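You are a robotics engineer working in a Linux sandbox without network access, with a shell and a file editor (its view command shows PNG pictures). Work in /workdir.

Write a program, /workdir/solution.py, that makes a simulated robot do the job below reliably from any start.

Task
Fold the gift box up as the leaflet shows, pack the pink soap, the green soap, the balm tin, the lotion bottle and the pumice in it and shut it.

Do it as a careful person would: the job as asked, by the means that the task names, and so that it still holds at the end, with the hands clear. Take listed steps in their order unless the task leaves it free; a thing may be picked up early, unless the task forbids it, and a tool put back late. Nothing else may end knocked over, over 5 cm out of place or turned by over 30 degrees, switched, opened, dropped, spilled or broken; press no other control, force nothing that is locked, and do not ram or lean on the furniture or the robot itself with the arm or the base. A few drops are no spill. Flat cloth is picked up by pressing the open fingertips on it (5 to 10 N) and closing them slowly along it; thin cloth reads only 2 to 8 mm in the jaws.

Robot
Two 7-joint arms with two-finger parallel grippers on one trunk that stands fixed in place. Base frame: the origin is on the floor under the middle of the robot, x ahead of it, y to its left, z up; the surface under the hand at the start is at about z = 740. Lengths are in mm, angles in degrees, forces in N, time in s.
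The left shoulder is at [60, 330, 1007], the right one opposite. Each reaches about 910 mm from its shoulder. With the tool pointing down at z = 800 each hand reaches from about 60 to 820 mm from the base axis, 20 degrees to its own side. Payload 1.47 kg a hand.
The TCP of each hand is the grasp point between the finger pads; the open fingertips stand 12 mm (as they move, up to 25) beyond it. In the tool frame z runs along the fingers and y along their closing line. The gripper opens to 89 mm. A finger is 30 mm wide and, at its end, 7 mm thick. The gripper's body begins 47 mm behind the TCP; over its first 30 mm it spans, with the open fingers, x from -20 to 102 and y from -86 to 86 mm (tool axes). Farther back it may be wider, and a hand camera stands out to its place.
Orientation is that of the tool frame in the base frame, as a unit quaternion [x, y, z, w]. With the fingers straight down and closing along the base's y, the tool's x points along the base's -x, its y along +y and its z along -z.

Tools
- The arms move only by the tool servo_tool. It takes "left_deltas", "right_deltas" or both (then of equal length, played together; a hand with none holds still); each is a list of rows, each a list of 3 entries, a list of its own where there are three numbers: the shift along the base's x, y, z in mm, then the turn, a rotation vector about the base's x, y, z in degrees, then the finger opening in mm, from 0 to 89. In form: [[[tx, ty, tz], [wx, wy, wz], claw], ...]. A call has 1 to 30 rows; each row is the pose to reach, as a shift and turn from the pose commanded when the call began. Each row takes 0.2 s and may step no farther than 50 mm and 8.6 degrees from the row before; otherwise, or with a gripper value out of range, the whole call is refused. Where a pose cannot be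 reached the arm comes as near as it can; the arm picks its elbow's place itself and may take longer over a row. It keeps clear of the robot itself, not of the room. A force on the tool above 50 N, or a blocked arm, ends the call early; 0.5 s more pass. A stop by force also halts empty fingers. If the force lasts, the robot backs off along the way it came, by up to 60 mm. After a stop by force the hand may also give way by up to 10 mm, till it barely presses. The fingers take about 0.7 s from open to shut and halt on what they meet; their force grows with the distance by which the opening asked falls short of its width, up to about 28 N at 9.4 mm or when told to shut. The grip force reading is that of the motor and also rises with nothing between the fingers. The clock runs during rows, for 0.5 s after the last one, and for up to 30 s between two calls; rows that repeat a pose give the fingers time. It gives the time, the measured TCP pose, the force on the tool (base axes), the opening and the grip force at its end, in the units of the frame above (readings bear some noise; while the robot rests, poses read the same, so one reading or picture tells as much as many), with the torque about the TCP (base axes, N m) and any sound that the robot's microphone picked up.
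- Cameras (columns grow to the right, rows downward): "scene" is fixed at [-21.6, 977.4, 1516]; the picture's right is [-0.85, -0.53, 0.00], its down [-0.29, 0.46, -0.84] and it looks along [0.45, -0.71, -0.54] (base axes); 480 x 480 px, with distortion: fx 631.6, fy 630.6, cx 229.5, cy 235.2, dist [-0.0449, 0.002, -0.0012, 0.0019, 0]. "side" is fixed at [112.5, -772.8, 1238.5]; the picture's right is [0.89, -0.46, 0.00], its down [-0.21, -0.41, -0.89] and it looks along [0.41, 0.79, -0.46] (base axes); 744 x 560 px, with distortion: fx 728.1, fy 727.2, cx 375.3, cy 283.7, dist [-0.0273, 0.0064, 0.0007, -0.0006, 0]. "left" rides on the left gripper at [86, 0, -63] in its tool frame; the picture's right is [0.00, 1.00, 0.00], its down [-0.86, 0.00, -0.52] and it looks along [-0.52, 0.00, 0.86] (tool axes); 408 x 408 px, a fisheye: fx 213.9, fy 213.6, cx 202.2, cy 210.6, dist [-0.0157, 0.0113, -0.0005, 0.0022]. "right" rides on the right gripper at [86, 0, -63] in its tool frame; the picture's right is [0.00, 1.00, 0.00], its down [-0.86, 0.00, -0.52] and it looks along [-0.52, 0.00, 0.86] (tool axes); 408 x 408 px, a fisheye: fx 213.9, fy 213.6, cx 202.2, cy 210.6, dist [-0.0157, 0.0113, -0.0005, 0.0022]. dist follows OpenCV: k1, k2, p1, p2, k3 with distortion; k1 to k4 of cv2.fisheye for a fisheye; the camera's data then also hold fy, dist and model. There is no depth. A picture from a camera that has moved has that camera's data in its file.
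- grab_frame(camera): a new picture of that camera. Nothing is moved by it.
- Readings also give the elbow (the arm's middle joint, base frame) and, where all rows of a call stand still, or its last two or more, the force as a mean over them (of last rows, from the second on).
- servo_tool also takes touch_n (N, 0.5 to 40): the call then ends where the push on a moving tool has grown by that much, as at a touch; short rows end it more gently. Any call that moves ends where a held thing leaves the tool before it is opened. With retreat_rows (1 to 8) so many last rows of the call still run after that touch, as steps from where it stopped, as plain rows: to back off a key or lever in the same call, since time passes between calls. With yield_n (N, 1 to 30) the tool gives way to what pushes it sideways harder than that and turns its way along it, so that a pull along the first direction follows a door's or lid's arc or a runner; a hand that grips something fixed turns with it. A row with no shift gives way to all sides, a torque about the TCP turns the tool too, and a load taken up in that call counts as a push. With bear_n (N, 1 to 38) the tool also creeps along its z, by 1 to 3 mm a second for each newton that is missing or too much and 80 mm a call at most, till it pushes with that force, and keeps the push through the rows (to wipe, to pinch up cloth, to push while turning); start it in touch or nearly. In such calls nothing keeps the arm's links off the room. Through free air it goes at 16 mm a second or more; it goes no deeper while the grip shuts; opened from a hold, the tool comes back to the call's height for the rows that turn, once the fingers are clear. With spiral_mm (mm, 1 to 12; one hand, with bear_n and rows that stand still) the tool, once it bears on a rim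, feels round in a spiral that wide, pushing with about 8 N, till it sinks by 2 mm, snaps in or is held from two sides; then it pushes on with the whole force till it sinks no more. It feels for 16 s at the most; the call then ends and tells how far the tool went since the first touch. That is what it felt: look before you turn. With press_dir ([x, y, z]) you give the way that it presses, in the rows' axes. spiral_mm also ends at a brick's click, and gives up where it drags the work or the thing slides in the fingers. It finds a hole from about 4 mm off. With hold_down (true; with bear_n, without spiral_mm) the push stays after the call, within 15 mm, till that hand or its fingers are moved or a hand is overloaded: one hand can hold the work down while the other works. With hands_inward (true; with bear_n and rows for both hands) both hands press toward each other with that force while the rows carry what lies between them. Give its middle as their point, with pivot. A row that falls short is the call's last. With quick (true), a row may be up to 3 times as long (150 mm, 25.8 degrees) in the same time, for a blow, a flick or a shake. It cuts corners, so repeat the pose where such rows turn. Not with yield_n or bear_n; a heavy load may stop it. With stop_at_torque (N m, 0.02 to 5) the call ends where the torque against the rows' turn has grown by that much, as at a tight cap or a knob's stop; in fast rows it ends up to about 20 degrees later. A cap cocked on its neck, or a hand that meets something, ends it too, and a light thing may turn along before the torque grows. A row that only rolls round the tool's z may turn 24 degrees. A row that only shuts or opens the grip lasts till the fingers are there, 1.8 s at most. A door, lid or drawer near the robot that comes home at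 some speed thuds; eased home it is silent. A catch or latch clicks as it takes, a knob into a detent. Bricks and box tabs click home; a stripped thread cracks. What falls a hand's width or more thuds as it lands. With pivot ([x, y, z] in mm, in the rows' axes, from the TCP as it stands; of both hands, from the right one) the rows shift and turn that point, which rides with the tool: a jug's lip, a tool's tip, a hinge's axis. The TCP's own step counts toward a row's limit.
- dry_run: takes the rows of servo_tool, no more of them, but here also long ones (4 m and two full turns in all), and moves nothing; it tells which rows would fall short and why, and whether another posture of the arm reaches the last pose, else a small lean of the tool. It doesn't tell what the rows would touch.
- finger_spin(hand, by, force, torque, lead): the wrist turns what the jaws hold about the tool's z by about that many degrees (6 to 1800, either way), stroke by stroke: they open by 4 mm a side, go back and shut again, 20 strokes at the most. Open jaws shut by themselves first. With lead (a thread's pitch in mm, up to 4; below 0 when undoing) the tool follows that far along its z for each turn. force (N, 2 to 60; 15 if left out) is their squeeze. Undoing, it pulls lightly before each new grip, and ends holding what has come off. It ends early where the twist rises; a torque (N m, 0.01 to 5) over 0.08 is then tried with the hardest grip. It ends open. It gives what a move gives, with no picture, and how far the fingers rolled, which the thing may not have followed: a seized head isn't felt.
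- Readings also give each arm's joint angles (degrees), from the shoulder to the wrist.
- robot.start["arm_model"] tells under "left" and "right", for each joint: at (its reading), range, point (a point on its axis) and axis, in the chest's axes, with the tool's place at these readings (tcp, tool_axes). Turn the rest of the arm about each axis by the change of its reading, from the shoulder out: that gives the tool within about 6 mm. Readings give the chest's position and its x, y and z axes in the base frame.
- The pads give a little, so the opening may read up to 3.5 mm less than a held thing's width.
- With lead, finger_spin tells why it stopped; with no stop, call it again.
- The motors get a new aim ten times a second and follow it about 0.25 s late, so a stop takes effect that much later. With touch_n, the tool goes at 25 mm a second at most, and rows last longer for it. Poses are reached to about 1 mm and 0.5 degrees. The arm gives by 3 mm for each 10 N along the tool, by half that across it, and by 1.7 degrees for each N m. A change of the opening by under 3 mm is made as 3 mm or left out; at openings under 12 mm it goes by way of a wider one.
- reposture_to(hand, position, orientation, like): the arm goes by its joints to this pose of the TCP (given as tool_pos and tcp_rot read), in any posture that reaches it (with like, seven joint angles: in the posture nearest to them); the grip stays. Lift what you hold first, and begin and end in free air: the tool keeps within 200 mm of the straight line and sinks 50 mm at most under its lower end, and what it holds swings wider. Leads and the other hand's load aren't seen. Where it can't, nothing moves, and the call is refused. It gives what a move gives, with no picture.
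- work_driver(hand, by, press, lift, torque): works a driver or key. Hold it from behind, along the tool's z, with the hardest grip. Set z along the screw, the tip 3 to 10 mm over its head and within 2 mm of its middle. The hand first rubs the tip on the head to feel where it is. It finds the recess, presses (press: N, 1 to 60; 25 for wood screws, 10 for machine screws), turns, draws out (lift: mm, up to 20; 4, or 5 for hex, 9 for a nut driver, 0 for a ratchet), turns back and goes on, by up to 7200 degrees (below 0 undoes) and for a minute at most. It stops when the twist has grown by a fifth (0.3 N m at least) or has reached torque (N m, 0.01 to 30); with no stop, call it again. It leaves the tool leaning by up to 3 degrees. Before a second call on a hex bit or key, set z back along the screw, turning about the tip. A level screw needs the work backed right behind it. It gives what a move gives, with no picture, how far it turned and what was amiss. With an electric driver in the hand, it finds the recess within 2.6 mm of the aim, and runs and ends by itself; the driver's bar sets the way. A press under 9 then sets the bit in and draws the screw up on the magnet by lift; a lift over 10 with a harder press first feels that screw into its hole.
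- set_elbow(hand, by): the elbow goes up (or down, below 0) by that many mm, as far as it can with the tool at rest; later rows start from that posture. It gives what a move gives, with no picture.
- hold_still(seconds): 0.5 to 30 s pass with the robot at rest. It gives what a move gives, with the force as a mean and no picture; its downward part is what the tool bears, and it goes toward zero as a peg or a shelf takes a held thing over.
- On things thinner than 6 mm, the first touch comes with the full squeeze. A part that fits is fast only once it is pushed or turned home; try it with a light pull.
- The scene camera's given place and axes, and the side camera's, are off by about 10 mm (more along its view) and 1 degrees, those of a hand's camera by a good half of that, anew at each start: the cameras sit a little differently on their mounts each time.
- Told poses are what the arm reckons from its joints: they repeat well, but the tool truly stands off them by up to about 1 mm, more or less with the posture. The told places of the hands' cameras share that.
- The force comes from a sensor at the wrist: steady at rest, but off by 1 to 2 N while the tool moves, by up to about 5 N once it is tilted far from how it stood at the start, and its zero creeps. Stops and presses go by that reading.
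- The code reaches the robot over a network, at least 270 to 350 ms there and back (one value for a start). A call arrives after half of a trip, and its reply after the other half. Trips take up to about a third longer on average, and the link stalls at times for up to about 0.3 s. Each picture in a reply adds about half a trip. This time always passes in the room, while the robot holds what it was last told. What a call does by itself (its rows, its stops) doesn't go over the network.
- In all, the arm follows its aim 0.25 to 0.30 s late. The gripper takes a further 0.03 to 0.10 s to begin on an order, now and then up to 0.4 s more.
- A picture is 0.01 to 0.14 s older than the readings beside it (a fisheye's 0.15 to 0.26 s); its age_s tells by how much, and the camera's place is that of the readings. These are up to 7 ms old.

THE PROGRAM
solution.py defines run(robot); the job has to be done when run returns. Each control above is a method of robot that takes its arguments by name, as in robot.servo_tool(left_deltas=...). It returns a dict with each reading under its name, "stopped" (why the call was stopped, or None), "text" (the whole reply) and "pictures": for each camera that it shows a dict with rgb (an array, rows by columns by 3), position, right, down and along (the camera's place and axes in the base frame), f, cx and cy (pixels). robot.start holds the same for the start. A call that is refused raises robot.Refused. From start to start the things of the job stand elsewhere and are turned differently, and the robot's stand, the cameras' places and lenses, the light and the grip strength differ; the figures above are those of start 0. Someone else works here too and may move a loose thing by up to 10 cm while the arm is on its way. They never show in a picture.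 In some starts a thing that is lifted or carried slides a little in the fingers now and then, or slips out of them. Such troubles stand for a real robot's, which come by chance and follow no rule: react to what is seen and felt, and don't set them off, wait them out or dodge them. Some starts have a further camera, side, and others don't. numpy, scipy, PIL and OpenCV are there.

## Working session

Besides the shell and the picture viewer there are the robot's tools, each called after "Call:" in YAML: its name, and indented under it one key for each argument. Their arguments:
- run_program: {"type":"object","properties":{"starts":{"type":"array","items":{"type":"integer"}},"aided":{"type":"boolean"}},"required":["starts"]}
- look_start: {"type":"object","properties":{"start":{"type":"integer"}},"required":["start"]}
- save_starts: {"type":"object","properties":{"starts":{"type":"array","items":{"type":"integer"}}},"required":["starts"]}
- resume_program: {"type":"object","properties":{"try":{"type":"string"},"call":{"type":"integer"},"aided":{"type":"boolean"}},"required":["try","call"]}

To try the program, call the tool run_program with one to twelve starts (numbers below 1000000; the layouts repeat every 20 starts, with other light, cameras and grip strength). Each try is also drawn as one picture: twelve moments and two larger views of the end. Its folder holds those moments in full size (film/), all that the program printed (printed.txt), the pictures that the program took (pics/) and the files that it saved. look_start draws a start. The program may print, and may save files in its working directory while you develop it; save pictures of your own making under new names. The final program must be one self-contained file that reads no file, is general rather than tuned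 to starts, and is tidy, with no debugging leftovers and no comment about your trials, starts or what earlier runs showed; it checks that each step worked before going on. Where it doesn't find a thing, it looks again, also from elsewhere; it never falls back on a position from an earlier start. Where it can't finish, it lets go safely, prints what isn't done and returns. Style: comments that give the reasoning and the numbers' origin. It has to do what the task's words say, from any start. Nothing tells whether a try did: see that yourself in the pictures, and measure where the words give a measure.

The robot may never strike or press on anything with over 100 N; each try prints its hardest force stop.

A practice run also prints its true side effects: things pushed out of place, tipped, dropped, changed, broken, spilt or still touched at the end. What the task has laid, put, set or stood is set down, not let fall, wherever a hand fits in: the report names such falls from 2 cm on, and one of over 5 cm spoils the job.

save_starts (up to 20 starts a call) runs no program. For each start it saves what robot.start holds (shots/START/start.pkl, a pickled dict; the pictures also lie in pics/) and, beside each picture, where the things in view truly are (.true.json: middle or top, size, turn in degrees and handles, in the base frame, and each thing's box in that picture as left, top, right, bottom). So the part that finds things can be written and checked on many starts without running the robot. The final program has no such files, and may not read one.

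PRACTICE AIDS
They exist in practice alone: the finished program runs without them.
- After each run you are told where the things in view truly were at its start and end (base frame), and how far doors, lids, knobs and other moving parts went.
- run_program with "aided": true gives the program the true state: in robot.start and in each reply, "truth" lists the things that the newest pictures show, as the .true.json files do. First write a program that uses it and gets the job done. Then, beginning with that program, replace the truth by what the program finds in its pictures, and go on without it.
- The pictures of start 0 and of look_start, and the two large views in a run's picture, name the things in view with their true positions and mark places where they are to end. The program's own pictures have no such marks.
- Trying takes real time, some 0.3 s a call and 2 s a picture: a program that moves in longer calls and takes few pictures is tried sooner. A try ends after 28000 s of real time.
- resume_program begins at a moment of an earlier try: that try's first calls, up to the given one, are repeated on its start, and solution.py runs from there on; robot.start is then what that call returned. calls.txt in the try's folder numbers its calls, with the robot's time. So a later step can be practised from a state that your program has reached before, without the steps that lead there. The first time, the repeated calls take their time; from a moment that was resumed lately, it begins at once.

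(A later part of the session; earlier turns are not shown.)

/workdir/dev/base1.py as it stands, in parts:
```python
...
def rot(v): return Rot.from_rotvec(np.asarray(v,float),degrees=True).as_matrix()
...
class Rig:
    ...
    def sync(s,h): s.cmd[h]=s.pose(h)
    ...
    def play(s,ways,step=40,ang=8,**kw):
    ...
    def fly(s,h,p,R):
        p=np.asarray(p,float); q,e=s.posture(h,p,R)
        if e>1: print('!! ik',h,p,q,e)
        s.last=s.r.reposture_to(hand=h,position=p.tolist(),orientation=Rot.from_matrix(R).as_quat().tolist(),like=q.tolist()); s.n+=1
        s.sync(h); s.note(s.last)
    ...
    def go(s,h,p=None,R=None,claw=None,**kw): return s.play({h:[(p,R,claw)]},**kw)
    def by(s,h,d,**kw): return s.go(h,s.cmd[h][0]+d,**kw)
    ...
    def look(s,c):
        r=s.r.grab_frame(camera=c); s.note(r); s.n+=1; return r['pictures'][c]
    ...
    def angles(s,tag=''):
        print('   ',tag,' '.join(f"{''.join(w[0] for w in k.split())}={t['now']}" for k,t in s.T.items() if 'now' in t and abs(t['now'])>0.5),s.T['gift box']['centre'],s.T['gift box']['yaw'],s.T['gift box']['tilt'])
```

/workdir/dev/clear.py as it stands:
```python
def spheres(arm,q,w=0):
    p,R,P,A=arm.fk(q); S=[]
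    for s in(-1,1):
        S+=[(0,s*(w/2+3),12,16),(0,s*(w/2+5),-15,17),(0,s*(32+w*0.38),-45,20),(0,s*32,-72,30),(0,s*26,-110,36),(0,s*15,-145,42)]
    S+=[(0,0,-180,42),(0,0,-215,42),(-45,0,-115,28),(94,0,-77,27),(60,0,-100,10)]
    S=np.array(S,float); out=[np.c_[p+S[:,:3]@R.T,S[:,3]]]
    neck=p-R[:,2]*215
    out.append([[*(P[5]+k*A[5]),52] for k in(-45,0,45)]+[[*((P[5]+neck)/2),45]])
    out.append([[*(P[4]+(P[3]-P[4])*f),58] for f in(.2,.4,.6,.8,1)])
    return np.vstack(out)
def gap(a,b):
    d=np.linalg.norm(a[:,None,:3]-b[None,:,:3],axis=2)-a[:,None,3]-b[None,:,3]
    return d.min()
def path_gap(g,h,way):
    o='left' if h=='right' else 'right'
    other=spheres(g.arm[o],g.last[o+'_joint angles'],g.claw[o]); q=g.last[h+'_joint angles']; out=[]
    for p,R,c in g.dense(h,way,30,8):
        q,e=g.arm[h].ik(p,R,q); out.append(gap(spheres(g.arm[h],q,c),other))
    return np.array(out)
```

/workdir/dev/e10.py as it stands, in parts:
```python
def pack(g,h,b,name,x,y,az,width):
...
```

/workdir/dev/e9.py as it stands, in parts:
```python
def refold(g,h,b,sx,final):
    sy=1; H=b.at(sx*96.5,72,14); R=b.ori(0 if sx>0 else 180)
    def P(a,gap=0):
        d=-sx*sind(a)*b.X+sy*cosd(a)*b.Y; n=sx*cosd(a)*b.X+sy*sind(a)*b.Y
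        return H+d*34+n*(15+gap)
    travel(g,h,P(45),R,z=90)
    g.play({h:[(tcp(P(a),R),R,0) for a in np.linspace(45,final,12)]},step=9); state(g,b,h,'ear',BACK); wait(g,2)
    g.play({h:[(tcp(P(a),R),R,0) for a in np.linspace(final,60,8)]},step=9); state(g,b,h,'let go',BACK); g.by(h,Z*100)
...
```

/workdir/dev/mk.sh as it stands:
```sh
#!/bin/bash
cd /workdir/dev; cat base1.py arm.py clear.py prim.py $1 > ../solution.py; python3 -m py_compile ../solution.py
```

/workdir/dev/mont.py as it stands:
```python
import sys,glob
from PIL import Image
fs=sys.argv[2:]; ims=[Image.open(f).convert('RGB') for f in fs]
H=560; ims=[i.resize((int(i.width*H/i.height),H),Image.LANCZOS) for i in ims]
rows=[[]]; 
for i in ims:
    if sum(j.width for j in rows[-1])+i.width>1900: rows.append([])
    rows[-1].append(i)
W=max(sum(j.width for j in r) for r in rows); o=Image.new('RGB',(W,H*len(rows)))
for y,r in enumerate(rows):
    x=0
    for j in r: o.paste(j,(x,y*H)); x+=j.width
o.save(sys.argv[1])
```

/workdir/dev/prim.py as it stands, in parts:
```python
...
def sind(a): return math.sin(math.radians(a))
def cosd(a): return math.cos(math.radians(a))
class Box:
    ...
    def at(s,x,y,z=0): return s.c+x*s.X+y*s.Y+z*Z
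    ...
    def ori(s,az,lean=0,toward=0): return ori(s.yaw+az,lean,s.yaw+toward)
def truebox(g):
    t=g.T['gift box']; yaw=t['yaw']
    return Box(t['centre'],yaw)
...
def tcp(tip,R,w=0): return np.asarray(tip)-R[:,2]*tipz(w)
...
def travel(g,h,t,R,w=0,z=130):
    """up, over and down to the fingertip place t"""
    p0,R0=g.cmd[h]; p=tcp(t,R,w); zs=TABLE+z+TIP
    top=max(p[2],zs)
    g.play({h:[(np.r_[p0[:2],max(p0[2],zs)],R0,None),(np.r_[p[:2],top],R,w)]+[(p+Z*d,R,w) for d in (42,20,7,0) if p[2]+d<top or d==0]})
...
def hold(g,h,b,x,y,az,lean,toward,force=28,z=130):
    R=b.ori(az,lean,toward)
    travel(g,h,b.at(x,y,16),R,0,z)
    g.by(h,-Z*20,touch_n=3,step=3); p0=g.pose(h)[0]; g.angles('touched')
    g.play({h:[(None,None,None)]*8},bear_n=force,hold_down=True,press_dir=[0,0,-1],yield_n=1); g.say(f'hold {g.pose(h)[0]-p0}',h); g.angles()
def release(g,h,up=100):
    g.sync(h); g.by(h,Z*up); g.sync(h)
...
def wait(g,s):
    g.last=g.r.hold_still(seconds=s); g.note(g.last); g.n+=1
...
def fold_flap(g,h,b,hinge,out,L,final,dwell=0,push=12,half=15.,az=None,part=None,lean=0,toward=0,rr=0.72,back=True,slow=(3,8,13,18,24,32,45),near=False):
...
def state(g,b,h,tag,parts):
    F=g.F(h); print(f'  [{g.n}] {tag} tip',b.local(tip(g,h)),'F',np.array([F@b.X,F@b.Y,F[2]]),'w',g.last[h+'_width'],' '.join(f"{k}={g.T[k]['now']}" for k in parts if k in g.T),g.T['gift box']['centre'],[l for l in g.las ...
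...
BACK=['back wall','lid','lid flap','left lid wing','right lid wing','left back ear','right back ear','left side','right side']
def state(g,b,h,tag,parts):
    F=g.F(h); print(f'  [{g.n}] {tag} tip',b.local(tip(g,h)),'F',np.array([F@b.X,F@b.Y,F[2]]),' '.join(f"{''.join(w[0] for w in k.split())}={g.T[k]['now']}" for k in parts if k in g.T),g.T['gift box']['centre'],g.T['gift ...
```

View /workdir/m.png

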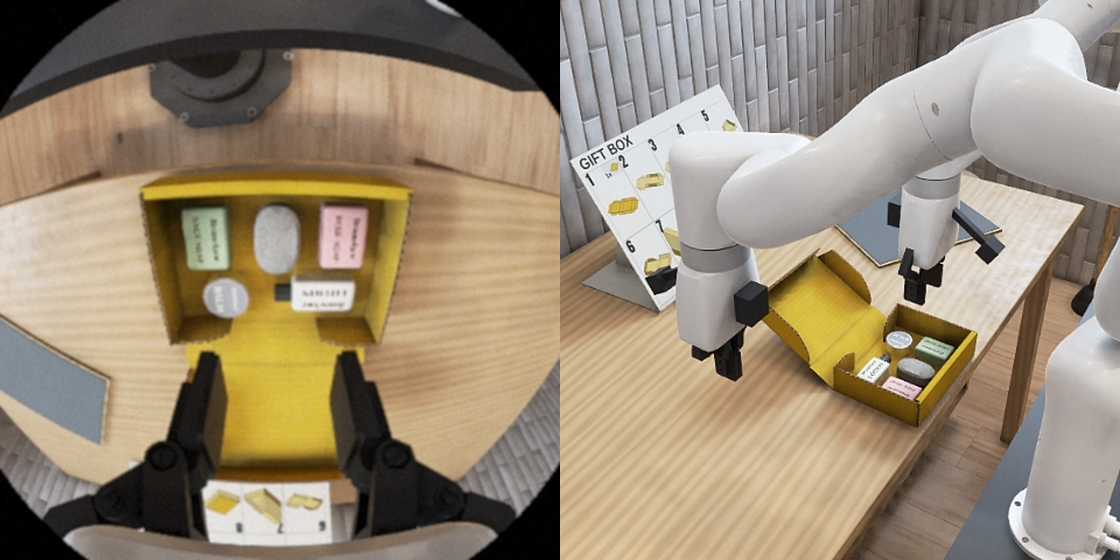

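```bash
cd /workdir; cat > dev/e11.py <<'E'
def run(robot):
    g=Rig(robot); g.look('right'); b=truebox(g); h='left'
    R=b.ori(45,40,-45)
    travel(g,'right',b.at(96.5+3,-20-3,68),R,z=110)
    g.by('right',-Z*22,touch_n=3,step=3); state(g,b,'right','touch',BACK)
    g.play({'right':[(None,None,None)]*8},bear_n=12,hold_down=True,press_dir=[0,0,-1],yield_n=1); state(g,b,'right','hold',BACK)
    R=b.ori(90)
    P=lambda a:tcp(b.at(-10,73.6+188*cosd(a)+15,188*sind(a)-22),R)
    travel(g,h,b.at(-10,73.6+188*cosd(20)+20,188*sind(20)-22),R,z=170); g.look('left'); g.look('right')
    a0=20
    for a1 in (40,60,70,80,90):
        g.play({h:[(P(a),R,0) for a in np.linspace(a0,a1,5)[1:]]},step=12); a0=a1; state(g,b,h,f'{a1}',BACK)
        if a1>=80: g.look('side'); g.look('right')
    Q=lambda a:tcp(b.at(-10,73.6-116*sind(a)+15+1.3*cosd(a),50+116*cosd(a)+1.3*sind(a)),R)
    a0=0
    for a1 in (15,30,42):
        g.play({h:[(Q(a),R,0) for a in np.linspace(a0,a1,4)[1:]]},step=12); a0=a1; state(g,b,h,f'lid {a1}',BACK)
    g.look('side'); g.look('scene'); g.look('right')
E
dev/mk.sh e11.py
```

```text
(no output)
```

Call:
resume_program:
  try: "035_start0"
  call: 273
  aided: true

```text
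start 0: the program ran to its end; ended at 682 s after 23 calls; force stops 0; side effects: gift box lid is still touched; gift box right side is still touched; picture: runs/036_start0/film.png
truly, at the start (base frame, mm): gift box middle [453.0, 130.0, 741.0], turned -54.0 degrees; pink soap middle [478.0, -309.0, 759.0], turned -30.0 degrees; gift box inside top [454.0, 131.0, 743.0], turned -54.0 degrees; green soap middle [622.0, -300.0, 759.0], turned -30.0 degrees; balm tin middle [579.0, -373.0, 758.0], turned -30.0 degrees; lotion bottle middle [522.0, -242.0, 759.0], turned -30.0 degrees; pumice middle [566.0, -176.0, 759.0], turned -30.0 degrees; gift box right side middle [525.0, 33.0, 741.0], turned to 0.0 degrees (shut 90.0, open 0.0); gift box front wall middle [374.0, 72.0, 741.0], turned to -0.0 degrees (shut 90.0, open 0.0); gift box right front ear middle [444.0, -26.0, 741.0], turned to -0.0 degrees (shut 90.0, open 0.0); gift box wall top middle [352.0, 55.0, 741.0], turned to -0.0 degrees (shut 90.0, open 0.0); gift box inner wall middle [330.0, 39.0, 741.0], turned to -0.0 degrees (shut 90.0, open 0.0); gift box back wall middle [532.0, 188.0, 741.0], turned to -0.0 degrees (shut 90.0, open 0.0); gift box right back ear middle [603.0, 91.0, 741.0], turned to 0.0 degrees (shut 90.0, open 0.0); gift box left side middle [381.0, 227.0, 741.0], turned to 0.0 degrees (shut 90.0, open 0.0); gift box left front ear middle [301.0, 168.0, 741.0], turned to -0.0 degrees (shut 90.0, open 0.0)
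truly, at the end (base frame, mm): gift box middle [361.0, 170.0, 741.0], turned -91.0 degrees; pink soap middle [339.0, 228.0, 753.0], turned 0.0 degrees; gift box inside top [363.0, 170.0, 743.0], turned -91.0 degrees; green soap middle [338.0, 113.0, 753.0], turned -1.0 degrees; balm tin middle [396.0, 125.0, 752.0], turned -1.0 degrees; lotion bottle middle [395.0, 206.0, 753.0], turned -91.0 degrees; pumice middle [342.0, 173.0, 753.0], turned -1.0 degrees; gift box lid flap middle [330.0, 171.0, 877.0], turned to 99.8 degrees (shut 90.0, open 0.0); gift box right lid wing middle [371.0, 78.0, 831.0], turned to 89.8 degrees (shut 90.0, open 0.0); gift box right side middle [359.0, 74.0, 766.0], turned to 90.5 degrees (shut 90.0, open 0.0); gift box lid middle [388.0, 170.0, 841.0], turned to 41.4 degrees (shut 90.0, open 0.0); gift box left lid wing middle [375.0, 263.0, 831.0], turned to 86.3 degrees (shut 90.0, open 0.0); gift box right back ear middle [426.0, 99.0, 765.0], turned to 98.1 degrees (shut 90.0, open 0.0); gift box wall top middle [290.0, 172.0, 790.0], turned to 78.8 degrees (shut 90.0, open 0.0); gift box inner wall middle [294.0, 172.0, 767.0], turned to 100.2 degrees (shut 90.0, open 0.0); gift box front wall middle [287.0, 172.0, 766.0], turned to 89.5 degrees (shut 90.0, open 0.0)
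truly, parts that move: gift box right side turns from 90 (shut) to 0 (open) degrees: 0 at the start, 0 to 90.6 on the way, 90.5 at the end; gift box front wall turns from 90 (shut) to 0 (open) degrees: -0 at the start, -0 to 89.5 on the way, 89.5 at the end; gift box right front ear turns from 90 (shut) to 0 (open) degrees: -0 at the start, -0 to 89.6 on the way, 89.6 at the end; gift box wall top turns from 90 (shut) to 0 (open) degrees: -0 at the start, -0 to 78.9 on the way, 78.8 at the end; gift box inner wall turns from 90 (shut) to 0 (open) degrees: -0 at the start, -0 to 100.2 on the way, 100.2 at the end; gift box back wall turns from 90 (shut) to 0 (open) degrees: -0 at the start, -0 to 73.4 on the way, 29.3 at the end; gift box right back ear turns from 90 (shut) to 0 (open) degrees: 0 at the start, 0 to 98.2 on the way, 98.1 at the end; gift box left side turns from 90 (shut) to 0 (open) degrees: 0 at the start, 0 to 88.7 on the way, 88.6 at the end
  [4] touch tip [ 98.9 -22.5  52.6] F [1.1 1.  0.5] bw=29.3 rlw=89.8 lbe=90.9 rbe=98.1 ls=88.6 rs=89.2 [361.0, 170.0, 741.0] 0
  [5] hold tip [ 97.6 -22.2  51.6] F [ 0.7  2.1 10.8] bw=29.3 rlw=89.8 lbe=90.9 rbe=98.1 ls=88.6 rs=90.6 [361.0, 170.0, 741.0] 0
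  [9] 40 tip [ -9.8 232.1  98.8] F [ 0.3  0.8 -0.1] bw=29.3 l=0.7 lf=99.8 llw=86.3 rlw=89.8 lbe=90.9 rbe=98.1 ls=88.6 rs=90.5 [361.0, 170.0, 741.0] 0
  [10] 60 tip [ -9.5 182.3 140.3] F [ 0.4  0.9 -0.5] bw=29.3 l=4.2 lf=99.8 llw=86.3 rlw=89.8 lbe=90.9 rbe=98.1 ls=88.6 rs=90.5 [361.0, 170.0, 741.0] 0
  [11] 70 tip [ -9.6 152.6 155. ] F [ 0.2  0.8 -0.2] bw=29.3 l=5.8 lf=99.8 llw=86.3 rlw=89.8 lbe=90.9 rbe=98.1 ls=88.6 rs=90.5 [361.0, 170.0, 741.0] 0
  [12] 80 tip [ -9.8 120.5 162.8] F [ 0.5  0.8 -0.5] bw=29.3 l=7.7 lf=99.8 llw=86.3 rlw=89.8 lbe=90.9 rbe=98.1 ls=88.6 rs=90.5 [361.0, 170.0, 741.0] 0
  [15] 90 tip [ -9.8  88.1 166.1] F [ 0.4  1.  -0.6] bw=29.3 l=7.6 lf=99.8 llw=86.3 rlw=89.8 lbe=90.9 rbe=98.1 ls=88.6 rs=90.5 [361.0, 170.0, 741.0] 0
  [18] lid 15 tip [-10.   59.6 162.6] F [ 0.5  1.6 -0.6] bw=29.3 l=14.7 lf=99.8 llw=86.3 rlw=89.8 lbe=90.9 rbe=98.1 ls=88.6 rs=90.5 [361.0, 170.0, 741.0] 0
  [19] lid 30 tip [ -9.9  31.8 151.2] F [-0.   1.6  0.2] bw=29.3 l=29.5 lf=99.8 llw=86.3 rlw=89.8 lbe=90.9 rbe=98.1 ls=88.6 rs=90.5 [361.0, 170.0, 741.0] 0
  [20] lid 42 tip [ -9.8  11.7 137.5] F [ 0.3  1.6 -0.1] bw=29.3 l=41.7 lf=99.8 llw=86.3 rlw=89.8 lbe=90.9 rbe=98.1 ls=88.6 rs=90.5 [361.0, 170.0, 741.0] 0
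```

```bash
cd /workdir; tail -4 runs/036_start0/calls.txt; cat > dev/e12.py <<'E'
def run(robot):
    g=Rig(robot); g.look('right'); b=truebox(g); h='left'
    g.by('right',Z*10+b.X*20); g.sync('right')
    g.go('right',b.at(190,-110,90),b.ori(135,35,-20)); g.look('right')
    R=b.ori(90)
    Q=lambda a:tcp(b.at(-10,73.6-116*sind(a)+15+1.3*cosd(a),50+116*cosd(a)+1.3*sind(a)),R)
    a0=42
    for a1 in (55,65,70,74,78,82,86,90):
        g.play({h:[(Q(a),R,0) for a in np.linspace(a0,a1,4)[1:]]},step=12); a0=a1; state(g,b,h,f'lid {a1}',BACK)
        if a1 in (70,78): g.look('side'); g.look('right')
    g.play({h:[(None,None,None)]*8},bear_n=10,press_dir=[0,0,-1]); state(g,b,h,'press',BACK)
    g.look('side'); g.look('scene'); g.look('right')
    g.by(h,Z*6); g.sync(h); state(g,b,h,'up',BACK)
    g.by(h,Z*60,step=8); state(g,b,h,'up',BACK); wait(g,5); state(g,b,h,'later',BACK)
    g.look('side'); g.look('scene'); g.look('right'); state(g,b,h,'later',BACK)
E
dev/mk.sh e12.py
```

```text
293 680.5 s servo_tool
294 680.8 s grab_frame
295 681.3 s grab_frame
296 681.7 s grab_frame
```

Call:
resume_program:
  try: "036_start0"
  call: 293
  aided: true

```text
start 0: the program ran to its end; ended at 714 s after 26 calls; force stops 0; side effects: gift box lid is still touched; picture: runs/037_start0/film.png
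truly, at the start (base frame, mm): gift box middle [453.0, 130.0, 741.0], turned -54.0 degrees; pink soap middle [478.0, -309.0, 759.0], turned -30.0 degrees; gift box inside top [454.0, 131.0, 743.0], turned -54.0 degrees; green soap middle [622.0, -300.0, 759.0], turned -30.0 degrees; balm tin middle [579.0, -373.0, 758.0], turned -30.0 degrees; lotion bottle middle [522.0, -242.0, 759.0], turned -30.0 degrees; pumice middle [566.0, -176.0, 759.0], turned -30.0 degrees; gift box right side middle [525.0, 33.0, 741.0], turned to 0.0 degrees (shut 90.0, open 0.0); gift box front wall middle [374.0, 72.0, 741.0], turned to -0.0 degrees (shut 90.0, open 0.0); gift box right front ear middle [444.0, -26.0, 741.0], turned to -0.0 degrees (shut 90.0, open 0.0); gift box wall top middle [352.0, 55.0, 741.0], turned to -0.0 degrees (shut 90.0, open 0.0); gift box inner wall middle [330.0, 39.0, 741.0], turned to -0.0 degrees (shut 90.0, open 0.0); gift box back wall middle [532.0, 188.0, 741.0], turned to -0.0 degrees (shut 90.0, open 0.0); gift box right back ear middle [603.0, 91.0, 741.0], turned to 0.0 degrees (shut 90.0, open 0.0); gift box left side middle [381.0, 227.0, 741.0], turned to 0.0 degrees (shut 90.0, open 0.0); gift box left front ear middle [301.0, 168.0, 741.0], turned to -0.0 degrees (shut 90.0, open 0.0)
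truly, at the end (base frame, mm): gift box middle [360.0, 170.0, 741.0], turned -91.0 degrees; pink soap middle [337.0, 227.0, 753.0], turned 0.0 degrees; gift box inside top [361.0, 170.0, 743.0], turned -91.0 degrees; green soap middle [337.0, 112.0, 753.0], turned 0.0 degrees; balm tin middle [396.0, 124.0, 752.0], turned 0.0 degrees; lotion bottle middle [394.0, 206.0, 753.0], turned -91.0 degrees; pumice middle [340.0, 172.0, 753.0], turned 0.0 degrees; gift box lid flap middle [308.0, 170.0, 830.0], turned to 98.2 degrees (shut 90.0, open 0.0); gift box lid middle [376.0, 169.0, 819.0], turned to 70.2 degrees (shut 90.0, open 0.0); gift box wall top middle [289.0, 171.0, 790.0], turned to 78.7 degrees (shut 90.0, open 0.0); gift box left lid wing middle [367.0, 262.0, 804.0], turned to 87.8 degrees (shut 90.0, open 0.0); gift box inner wall middle [293.0, 171.0, 767.0], turned to 100.2 degrees (shut 90.0, open 0.0); gift box front wall middle [285.0, 171.0, 766.0], turned to 89.5 degrees (shut 90.0, open 0.0); gift box right lid wing middle [364.0, 78.0, 804.0], turned to 89.8 degrees (shut 90.0, open 0.0); gift box left side middle [361.0, 266.0, 766.0], turned to 89.6 degrees (shut 90.0, open 0.0); gift box back wall middle [436.0, 168.0, 766.0], turned to 84.3 degrees (shut 90.0, open 0.0)
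truly, parts that move: gift box right side turns from 90 (shut) to 0 (open) degrees: 0 at the start, 0 to 90.6 on the way, 88.5 at the end; gift box front wall turns from 90 (shut) to 0 (open) degrees: -0 at the start, -0 to 89.5 on the way, 89.5 at the end; gift box right front ear turns from 90 (shut) to 0 (open) degrees: -0 at the start, -0 to 89.8 on the way, 89.8 at the end; gift box wall top turns from 90 (shut) to 0 (open) degrees: -0 at the start, -0 to 78.9 on the way, 78.7 at the end; gift box inner wall turns from 90 (shut) to 0 (open) degrees: -0 at the start, -0 to 100.2 on the way, 100.2 at the end; gift box back wall turns from 90 (shut) to 0 (open) degrees: -0 at the start, -0 to 90.6 on the way, 84.3 at the end; gift box right back ear turns from 90 (shut) to 0 (open) degrees: 0 at the start, 0 to 98.1 on the way, 98.1 at the end; gift box left side turns from 90 (shut) to 0 (open) degrees: 0 at the start, 0 to 89.6 on the way, 89.6 at the end
  [5] lid 55 tip [ -9.9  -5.2 117.6] F [1.  1.1 0.5] bw=90.6 l=53.9 lf=99.8 llw=86.3 rlw=89.8 rbe=98.1 rs=88.5 [359.0, 170.0, 741.0] 0
  [6] lid 65 tip [ -9.8 -15.7 100. ] F [-0.3  1.1  0.9] bw=90.6 l=64.3 lf=99.8 llw=86.7 rlw=89.8 rbe=98.1 ls=88.6 rs=88.5 [359.0, 170.0, 741.0] 0
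  [7] lid 70 tip [-10.  -19.9  90.8] F [1.1 0.7 0.8] bw=90.6 l=69.3 lf=99.8 llw=86.9 rlw=89.8 rbe=98.1 ls=88.6 rs=88.5 [359.0, 170.0, 741.0] 0
  [10] lid 74 tip [-10.  -22.1  83.1] F [0.9 0.7 0.5] bw=90.6 l=73.3 lf=99.8 llw=87.0 rlw=89.8 rbe=98.1 ls=88.6 rs=88.5 [359.0, 170.0, 741.0] 0
  [11] lid 78 tip [ -9.4 -23.8  75.3] F [0.5 0.  0.7] bw=90.6 l=77.3 lf=99.8 llw=87.2 rlw=89.8 rbe=98.1 ls=88.6 rs=88.5 [359.0, 170.0, 741.0] 0
  [14] lid 82 tip [ -9.6 -25.2  67.2] F [0.3 0.3 0.6] bw=90.6 l=81.4 lf=99.8 llw=87.3 rlw=89.8 rbe=98.1 ls=88.6 rs=88.5 [360.0, 170.0, 741.0] 0
  [15] lid 86 tip [ -9.9 -26.6  59. ] F [0.4 0.1 1. ] bw=90.6 l=85.7 lf=99.7 llw=87.5 rlw=89.8 rbe=98.1 ls=88.7 rs=88.5 [360.0, 170.0, 741.0] 0
  [16] lid 90 tip [ -9.8 -27.   51.5] F [ 0.2 -0.3  1.8] bw=90.6 l=89.4 lf=99.7 llw=87.7 rlw=89.8 rbe=98.1 ls=89.1 rs=88.5 [360.0, 170.0, 741.0] 0
  [17] press tip [ -9.7 -25.   46.7] F [-2.1 -1.6 11.5] bw=88.8 l=94.2 lf=97.7 llw=87.8 rlw=89.8 rbe=98.1 ls=89.6 rs=88.5 [360.0, 170.0, 741.0] 0
  [21] up tip [ -9.8 -26.7  48.1] F [0.3 0.3 0.5] bw=89.1 l=93.3 lf=98.2 llw=87.8 rlw=89.8 rbe=98.1 ls=89.6 rs=88.5 [360.0, 170.0, 741.0] 0
  [22] up tip [ -9.9 -27.3 108.4] F [ 0.3  0.3 -0.1] bw=84.4 l=70.3 lf=98.2 llw=87.8 rlw=89.8 rbe=98.1 ls=89.6 rs=88.5 [360.0, 170.0, 741.0] 0
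  [23] later tip [ -9.9 -26.9 108.4] F [0.6 0.2 0. ] bw=84.3 l=70.2 lf=98.2 llw=87.8 rlw=89.8 rbe=98.1 ls=89.6 rs=88.5 [360.0, 170.0, 741.0] 0
  [26] later tip [ -9.9 -26.9 108.4] F [0.6 0.2 0. ] bw=84.3 l=70.2 lf=98.2 llw=87.8 rlw=89.8 rbe=98.1 ls=89.6 rs=88.5 [360.0, 170.0, 741.0] 0
```

```bash
cd /workdir; ls runs/037_start0/pics/*.png | tr '\n' ' '; python3 dev/mont.py m.png $(ls runs/037_start0/pics/*.png | tail -6); cat runs/037_start0/calls.txt | tail -27 | tr '\n' ';'
```

```text
runs/037_start0/pics/358_right.png runs/037_start0/pics/361_right.png runs/037_start0/pics/365_side.png runs/037_start0/pics/366_right.png runs/037_start0/pics/369_side.png runs/037_start0/pics/370_right.png runs/037_start0/pics/375_side.png runs/037_start0/pics/376_scene.png runs/037_start0/pics/377_right.png runs/037_start0/pics/381_side.png runs/037_start0/pics/382_scene.png runs/037_start0/pics/383_right.png 293 680.5 s servo_tool;294 680.8 s grab_frame;295 682.1 s servo_tool;296 685.4 s servo_tool;297 685.7 s grab_frame;298 687.4 s servo_tool;299 688.8 s servo_tool;300 690.3 s servo_tool;301 690.6 s grab_frame;302 691.0 s grab_frame;303 692.6 s servo_tool;304 694.0 s servo_tool;305 694.3 s grab_frame;306 694.8 s grab_frame;307 696.4 s servo_tool;308 697.8 s servo_tool;309 699.2 s servo_tool;310 701.7 s servo_tool;311 702.0 s grab_frame;312 702.5 s grab_frame;313 702.9 s grab_frame;314 704.1 s servo_tool;315 706.5 s servo_tool;316 712.3 s hold_still;317 712.6 s grab_frame;318 713.1 s grab_frame;319 713.5 s grab_frame;
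```

View /workdir/m.png

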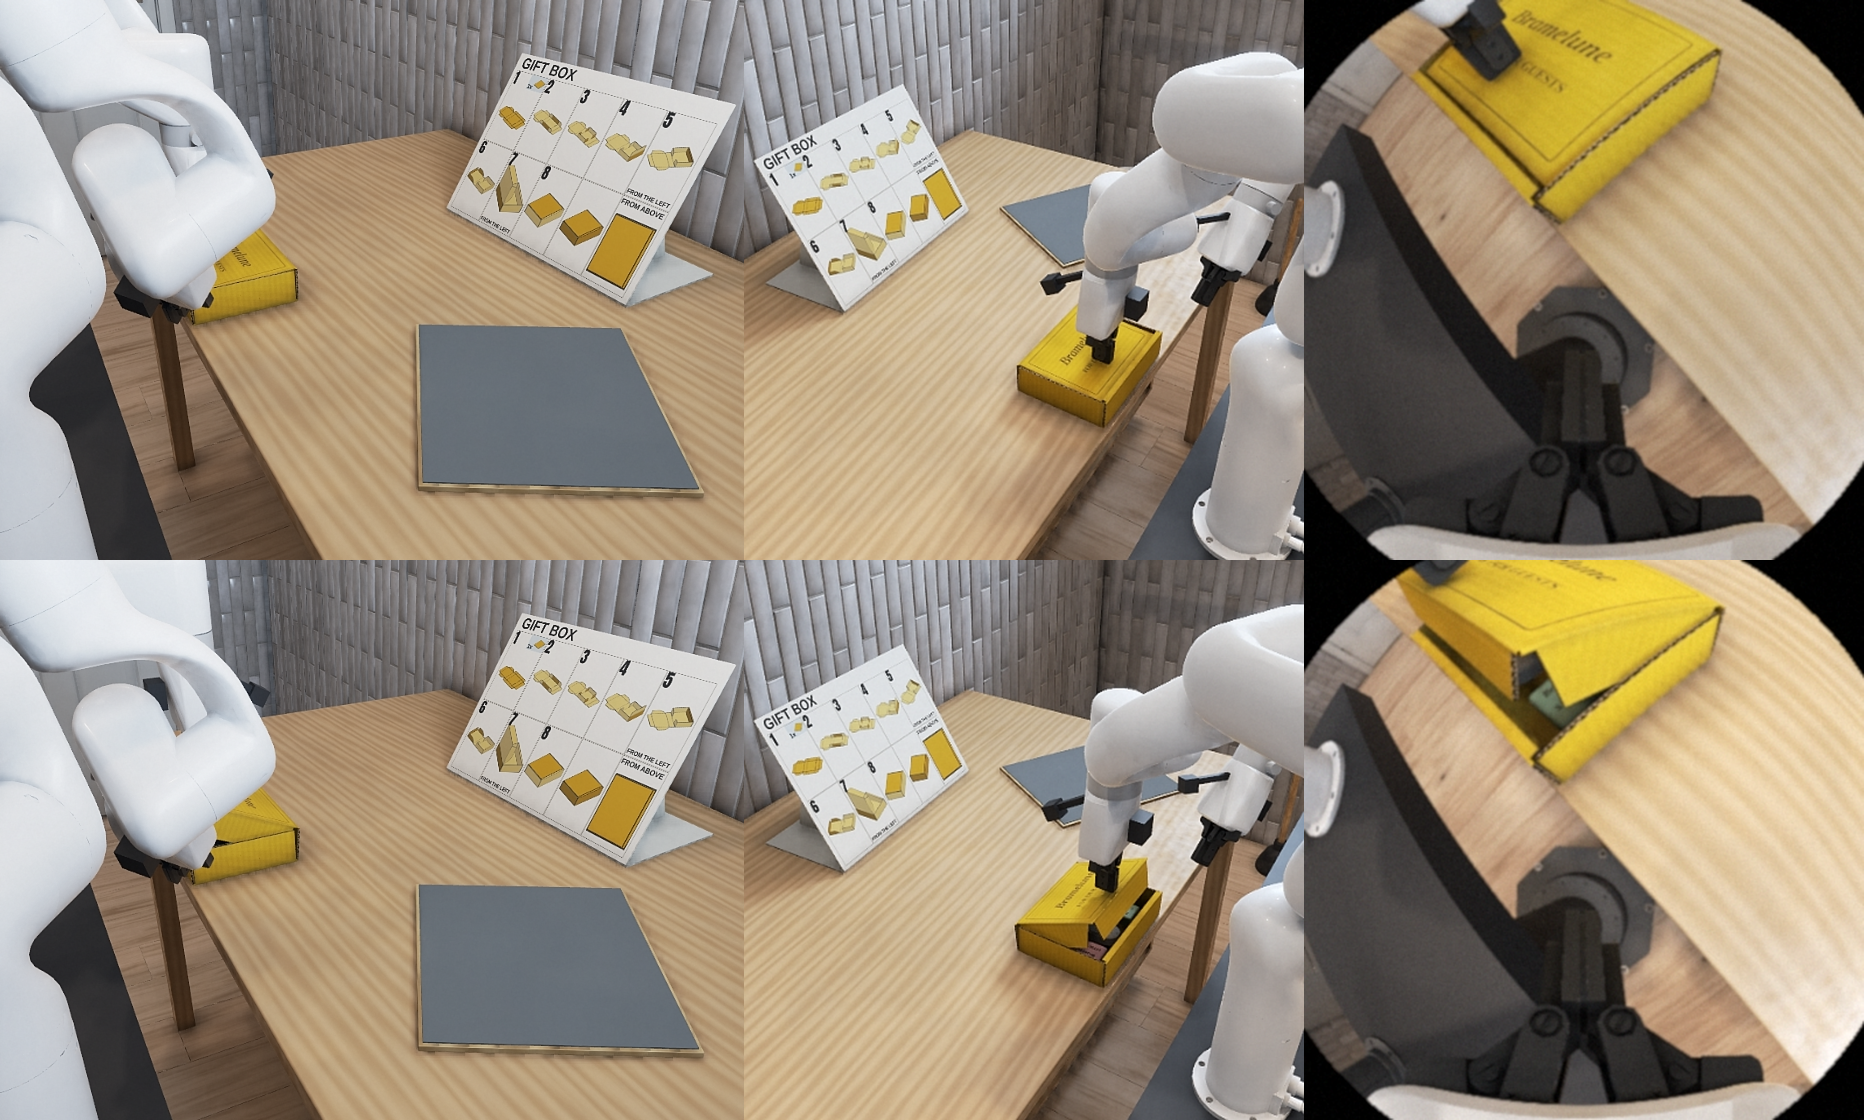

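```bash
cd /workdir; sed -n '115,130p' runs/029_start0/calls.txt | tr '\n' ';'; python3 - <<'E'
s=open('dev/e9.py').read(); a=s[:s.index('def run')]
s=open('dev/e10.py').read(); b=s[:s.index('def run')]
open('dev/prim.py','a').write(a+b)
E
cat > dev/e13.py <<'E'
def run(robot):
    g=Rig(robot); g.look('right'); b=truebox(g)
    g.go('right',[520,-150,900],ori(-90)); g.fly('left',[600,400,900],ori(45))
    hold(g,'right',b,15,178,-60,30,-30,force=34); b=truebox(g)
    g.go('left',b.at(0,330,130),b.ori(90)); g.look('left')
    fold_flap(g,'left',b,(0,260.2),90,40,172,dwell=5,push=13,part='lid flap,lid,back wall',slow=(4,10,18,30,45))
    fold_flap(g,'left',b,(-92,205),180,39,90,push=11,part='left lid wing,lid,back wall',slow=(4,10,18,30,45),back=False)
    g.by('left',-b.X*40); g.by('left',Z*120); g.angles()
    release(g,'right',100); b=truebox(g)
    hold(g,'right',b,40,-10,0,30,0,force=20); b=truebox(g)
    refold(g,'left',b,-1,160)
    release(g,'right',100); g.go('right',b.at(190,150,150),b.ori(0))
    hold(g,'left',b,-20,190,180,30,180,force=30); b=truebox(g); g.look('right')
    fold_flap(g,'right',b,(92,205),0,39,90,push=11,part='right lid wing,lid,back wall',slow=(4,10,18,30,45),back=False)
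    g.by('right',b.X*40); g.by('right',Z*120); g.angles()
    release(g,'left',100); b=truebox(g)
    hold(g,'left',b,-30,-20,-90,25,195,force=25); b=truebox(g); h='right'
    refold(g,'right',b,1,156)
    R=b.ori(90,8,90)
    travel(g,h,b.at(100,185,16)-Z*0,R,70,z=90); state(g,b,h,'over wing',BACK)
    p=tcp(b.at(92,185,16),R)
    g.play({h:[(p,R,40),(p,R,20),(p,R,0)]}); g.go(h,None,None,0); state(g,b,h,'pinched',BACK)
    p0,R0=g.cmd[h]; H=b.at(0,73.6,1.5)
    a0=0
    for a1 in (35,65,80,89):
        g.play({h:[(H+rot(b.X*a)@(p0-H),rot(b.X*a)@R0,0) for a in np.linspace(a0,a1,6)[1:]]},step=12); a0=a1
        state(g,b,h,f'{a1}',BACK)
    wait(g,8)
    g.play({h:[(H+rot(b.X*a)@(p0-H),rot(b.X*a)@R0,0) for a in np.linspace(a0,45,7)[1:]]},step=12); state(g,b,h,'back',BACK)
    g.by(h,b.X*8,claw=70); state(g,b,h,'open',BACK)
    g.by(h,-g.cmd[h][1][:,2]*70); state(g,b,h,'out',BACK)
    release(g,'left',120); g.go('left',[420,480,950],ori(0))
    g.fly(h,[500,-200,950],ori(90)); g.look('right'); b=truebox(g)
    pack(g,h,b,'lotion bottle',-36,33,180,32)
    pack(g,h,b,'balm tin',46,35,-90,44)
    pack(g,h,b,'pink soap',-54,-24,-90,38)
    pack(g,h,b,'green soap',54,-24,-90,38)
    pack(g,h,b,'pumice',0,-22,-90,38)
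    g.by(h,Z*60); g.look('scene'); g.look('right'); g.angles()
E
dev/mk.sh e13.py
```

```text
115 293.6 s grab_frame;116 295.6 s servo_tool;117 297.1 s servo_tool;118 299.1 s servo_tool;119 300.6 s servo_tool;120 303.4 s servo_tool;121 304.6 s servo_tool;122 306.0 s servo_tool;123 306.3 s grab_frame;124 311.4 s servo_tool;125 315.0 s servo_tool;126 318.3 s reposture_to;127 318.6 s grab_frame;128 321.4 s servo_tool;129 322.9 s servo_tool;130 325.4 s servo_tool;
```

Call:
resume_program:
  try: "029_start0"
  call: 122
  aided: true

```text
start 0: the program ran to its end; ended at 616 s after 129 calls; force stops 1, the hardest at 53 N; side effects: none; picture: runs/038_start0/film.png
truly, at the start (base frame, mm): gift box middle [453.0, 130.0, 741.0], turned -54.0 degrees; pink soap middle [478.0, -309.0, 759.0], turned -30.0 degrees; gift box inside top [454.0, 131.0, 743.0], turned -54.0 degrees; green soap middle [622.0, -300.0, 759.0], turned -30.0 degrees; balm tin middle [579.0, -373.0, 758.0], turned -30.0 degrees; lotion bottle middle [522.0, -242.0, 759.0], turned -30.0 degrees; pumice middle [566.0, -176.0, 759.0], turned -30.0 degrees; gift box right side middle [525.0, 33.0, 741.0], turned to 0.0 degrees (shut 90.0, open 0.0); gift box front wall middle [374.0, 72.0, 741.0], turned to -0.0 degrees (shut 90.0, open 0.0); gift box right front ear middle [444.0, -26.0, 741.0], turned to -0.0 degrees (shut 90.0, open 0.0); gift box wall top middle [352.0, 55.0, 741.0], turned to -0.0 degrees (shut 90.0, open 0.0); gift box inner wall middle [330.0, 39.0, 741.0], turned to -0.0 degrees (shut 90.0, open 0.0); gift box back wall middle [532.0, 188.0, 741.0], turned to -0.0 degrees (shut 90.0, open 0.0); gift box right back ear middle [603.0, 91.0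, 741.0], turned to 0.0 degrees (shut 90.0, open 0.0); gift box left side middle [381.0, 227.0, 741.0], turned to 0.0 degrees (shut 90.0, open 0.0); gift box left front ear middle [301.0, 168.0, 741.0], turned to -0.0 degrees (shut 90.0, open 0.0)
truly, at the end (base frame, mm): gift box middle [363.0, 172.0, 741.0], turned -90.0 degrees; pink soap middle [339.0, 228.0, 753.0], turned -1.0 degrees; gift box inside top [365.0, 172.0, 743.0], turned -90.0 degrees; green soap middle [339.0, 115.0, 753.0], turned 0.0 degrees; balm tin middle [399.0, 127.0, 752.0], turned 0.0 degrees; lotion bottle middle [397.0, 209.0, 753.0], turned -90.0 degrees; pumice middle [342.0, 172.0, 753.0], turned 0.0 degrees; gift box wall top middle [292.0, 172.0, 790.0], turned to 78.9 degrees (shut 90.0, open 0.0); gift box inner wall middle [296.0, 172.0, 767.0], turned to 100.0 degrees (shut 90.0, open 0.0); gift box front wall middle [289.0, 172.0, 766.0], turned to 89.5 degrees (shut 90.0, open 0.0); gift box right front ear middle [292.0, 104.0, 766.0], turned to 89.6 degrees (shut 90.0, open 0.0); gift box left front ear middle [292.0, 239.0, 766.0], turned to 89.6 degrees (shut 90.0, open 0.0); gift box right side middle [363.0, 75.0, 766.0], turned to 89.3 degrees (shut 90.0, open 0.0); gift box left side middle [363.0, 268.0, 766.0], turned to 89.8 degrees (shut 90.0, open 0.0); gift box right back ear middle [434.0, 102.0, 766.0], turned to 89.8 degrees (shut 90.0, open 0.0); gift box left back ear middle [433.0, 241.0, 766.0], turned to 90.5 degrees (shut 90.0, open 0.0)
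truly, parts that move: gift box right side turns from 90 (shut) to 0 (open) degrees: 0 at the start, 0 to 135.1 on the way, 89.3 at the end; gift box front wall turns from 90 (shut) to 0 (open) degrees: -0 at the start, -0 to 92.8 on the way, 89.5 at the end; gift box right front ear turns from 90 (shut) to 0 (open) degrees: -0 at the start, -1.6 to 137.9 on the way, 89.6 at the end; gift box wall top turns from 90 (shut) to 0 (open) degrees: -0 at the start, -0 to 80 on the way, 78.9 at the end; gift box inner wall turns from 90 (shut) to 0 (open) degrees: -0 at the start, -0 to 128.2 on the way, 100 at the end; gift box back wall turns from 90 (shut) to 0 (open) degrees: -0 at the start, -0.1 to 39 on the way, 38.7 at the end; gift box right back ear turns from 90 (shut) to 0 (open) degrees: 0 at the start, -1.5 to 158.4 on the way, 89.8 at the end; gift box left side turns from 90 (shut) to 0 (open) degrees: 0 at the start, 0 to 128.7 on the way, 89.8 at the end
tin right t 551.7 p [ 578.8 -372.   774.6] err [-0.2  1.   1.9] F [-0.2, -1.0, 0.4] w 43.2 22.1 
   weight [-0.2  0.3 -1.1] [579.0, -373.0, 858.0]
  [102] over tip [44.8 34.8 19. ] F [ 0.9  0.1 -0.8]  [363.0, 171.0, 741.0] 0
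  [103] down tip [44.6 35.1  4.3] F [0.3 0.6 0.5]  [363.0, 171.0, 741.0] 0
[103]  right t 559.9 p [398.2 126.4 768.5] err [0. 0. 0.] F [0.6, -0.3, 0.5] w 43.2 21.8 stopped in row 6 (right hand): the force
  [104] open tip [44.7 35.1  5.1] F [0.5 0.5 0.1]  [363.0, 171.0, 741.0] 0
    balm tin [45. 37. 12.] 0.0 0 [363.0, 171.0, 741.0] -90.0
[107] grip pink soap right t 568.6 p [ 478.  -308.8  773.6] err [ 0.   0.2 -0.4] F [0.2, -0.9, -0.5] w 38.1 25.6 
   weight [-0.1  0.3 -0.9] [477.0, -309.0, 859.0]
  [109] over tip [-54.2 -24.1  17.8] F [ 0.7  0.4 -1. ]  [363.0, 171.0, 741.0] 0
  [110] down tip [-54.2 -24.2   3.2] F [0.7 0.6 0. ]  [363.0, 171.0, 741.0] 0
[110]  right t 577.0 p [338.8 225.2 767.5] err [0. 0. 0.] F [0.6, -0.7, 0.0] w 38.1 24.8 stopped in row 6 (right hand): the force
  [111] open tip [-54.2 -24.2   3.7] F [ 1.   0.5 -0.2]  [363.0, 172.0, 741.0] 0
    pink soap [-55. -24.  13.] -1.0 0 [363.0, 172.0, 741.0] -90.0
[114] grip green soap right t 586.2 p [ 622.6 -299.5  774.1] err [0.6 0.5 0.1] F [0.6, -0.6, -0.1] w 38.1 25.1 
   weight [-0.1  0.  -1.3] [621.0, -300.0, 857.0]
  [116] over tip [ 53.7 -23.9  17.2] F [ 0.4  0.4 -0.1]  [363.0, 172.0, 741.0] 0
  [117] down tip [ 53.4 -23.7   3.9] F [0.8 0.1 0.1]  [363.0, 172.0, 741.0] 0
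[117]  right t 594.1 p [339.3 117.6 768.2] err [0. 0. 0.] F [0.1, -0.8, 0.1] w 38.1 25.7 stopped in row 6 (right hand): the force
  [118] open tip [ 53.4 -23.7   4.3] F [ 0.6  0.2 -0.4]  [363.0, 172.0, 741.0] 0
    green soap [ 53. -24.  13.] 0.0 0 [363.0, 172.0, 741.0] -90.0
[121] grip pumice right t 602.7 p [ 565.9 -175.7  774.1] err [-0.1  0.3  0.1] F [0.2, -0.9, -0.3] w 38.1 24.5 
   weight [ 0.4  0.1 -0.6] [566.0, -176.0, 860.0]
  [123] over tip [ -0.9 -21.3  18.3] F [ 0.3  0.7 -0.7]  [363.0, 172.0, 741.0] 0
  [124] down tip [ -0.8 -21.1   3.8] F [0.6 0.5 0.5]  [363.0, 172.0, 741.0] 0
[124]  right t 610.2 p [341.9 171.7 768.1] err [0. 0. 0.] F [0.5, -0.6, 0.5] w 38.1 24.0 stopped in row 6 (right hand): the force
  [125] open tip [ -0.4 -21.9   4.2] F [0.6 0.5 0.1]  [363.0, 172.0, 741.0] 0
    pumice [ -1. -21.  13.] 0.0 0 [363.0, 172.0, 741.0] -90.0
     rs=89.3 rfe=89.6 rbe=89.8 wt=78.9 iw=100.0 fw=89.5 ls=89.8 bw=38.7 lbe=90.5 lfe=89.6 rlw=51.2 llw=43.3 lf=99.6 [363.0, 172.0, 741.0] -90.0 0
```

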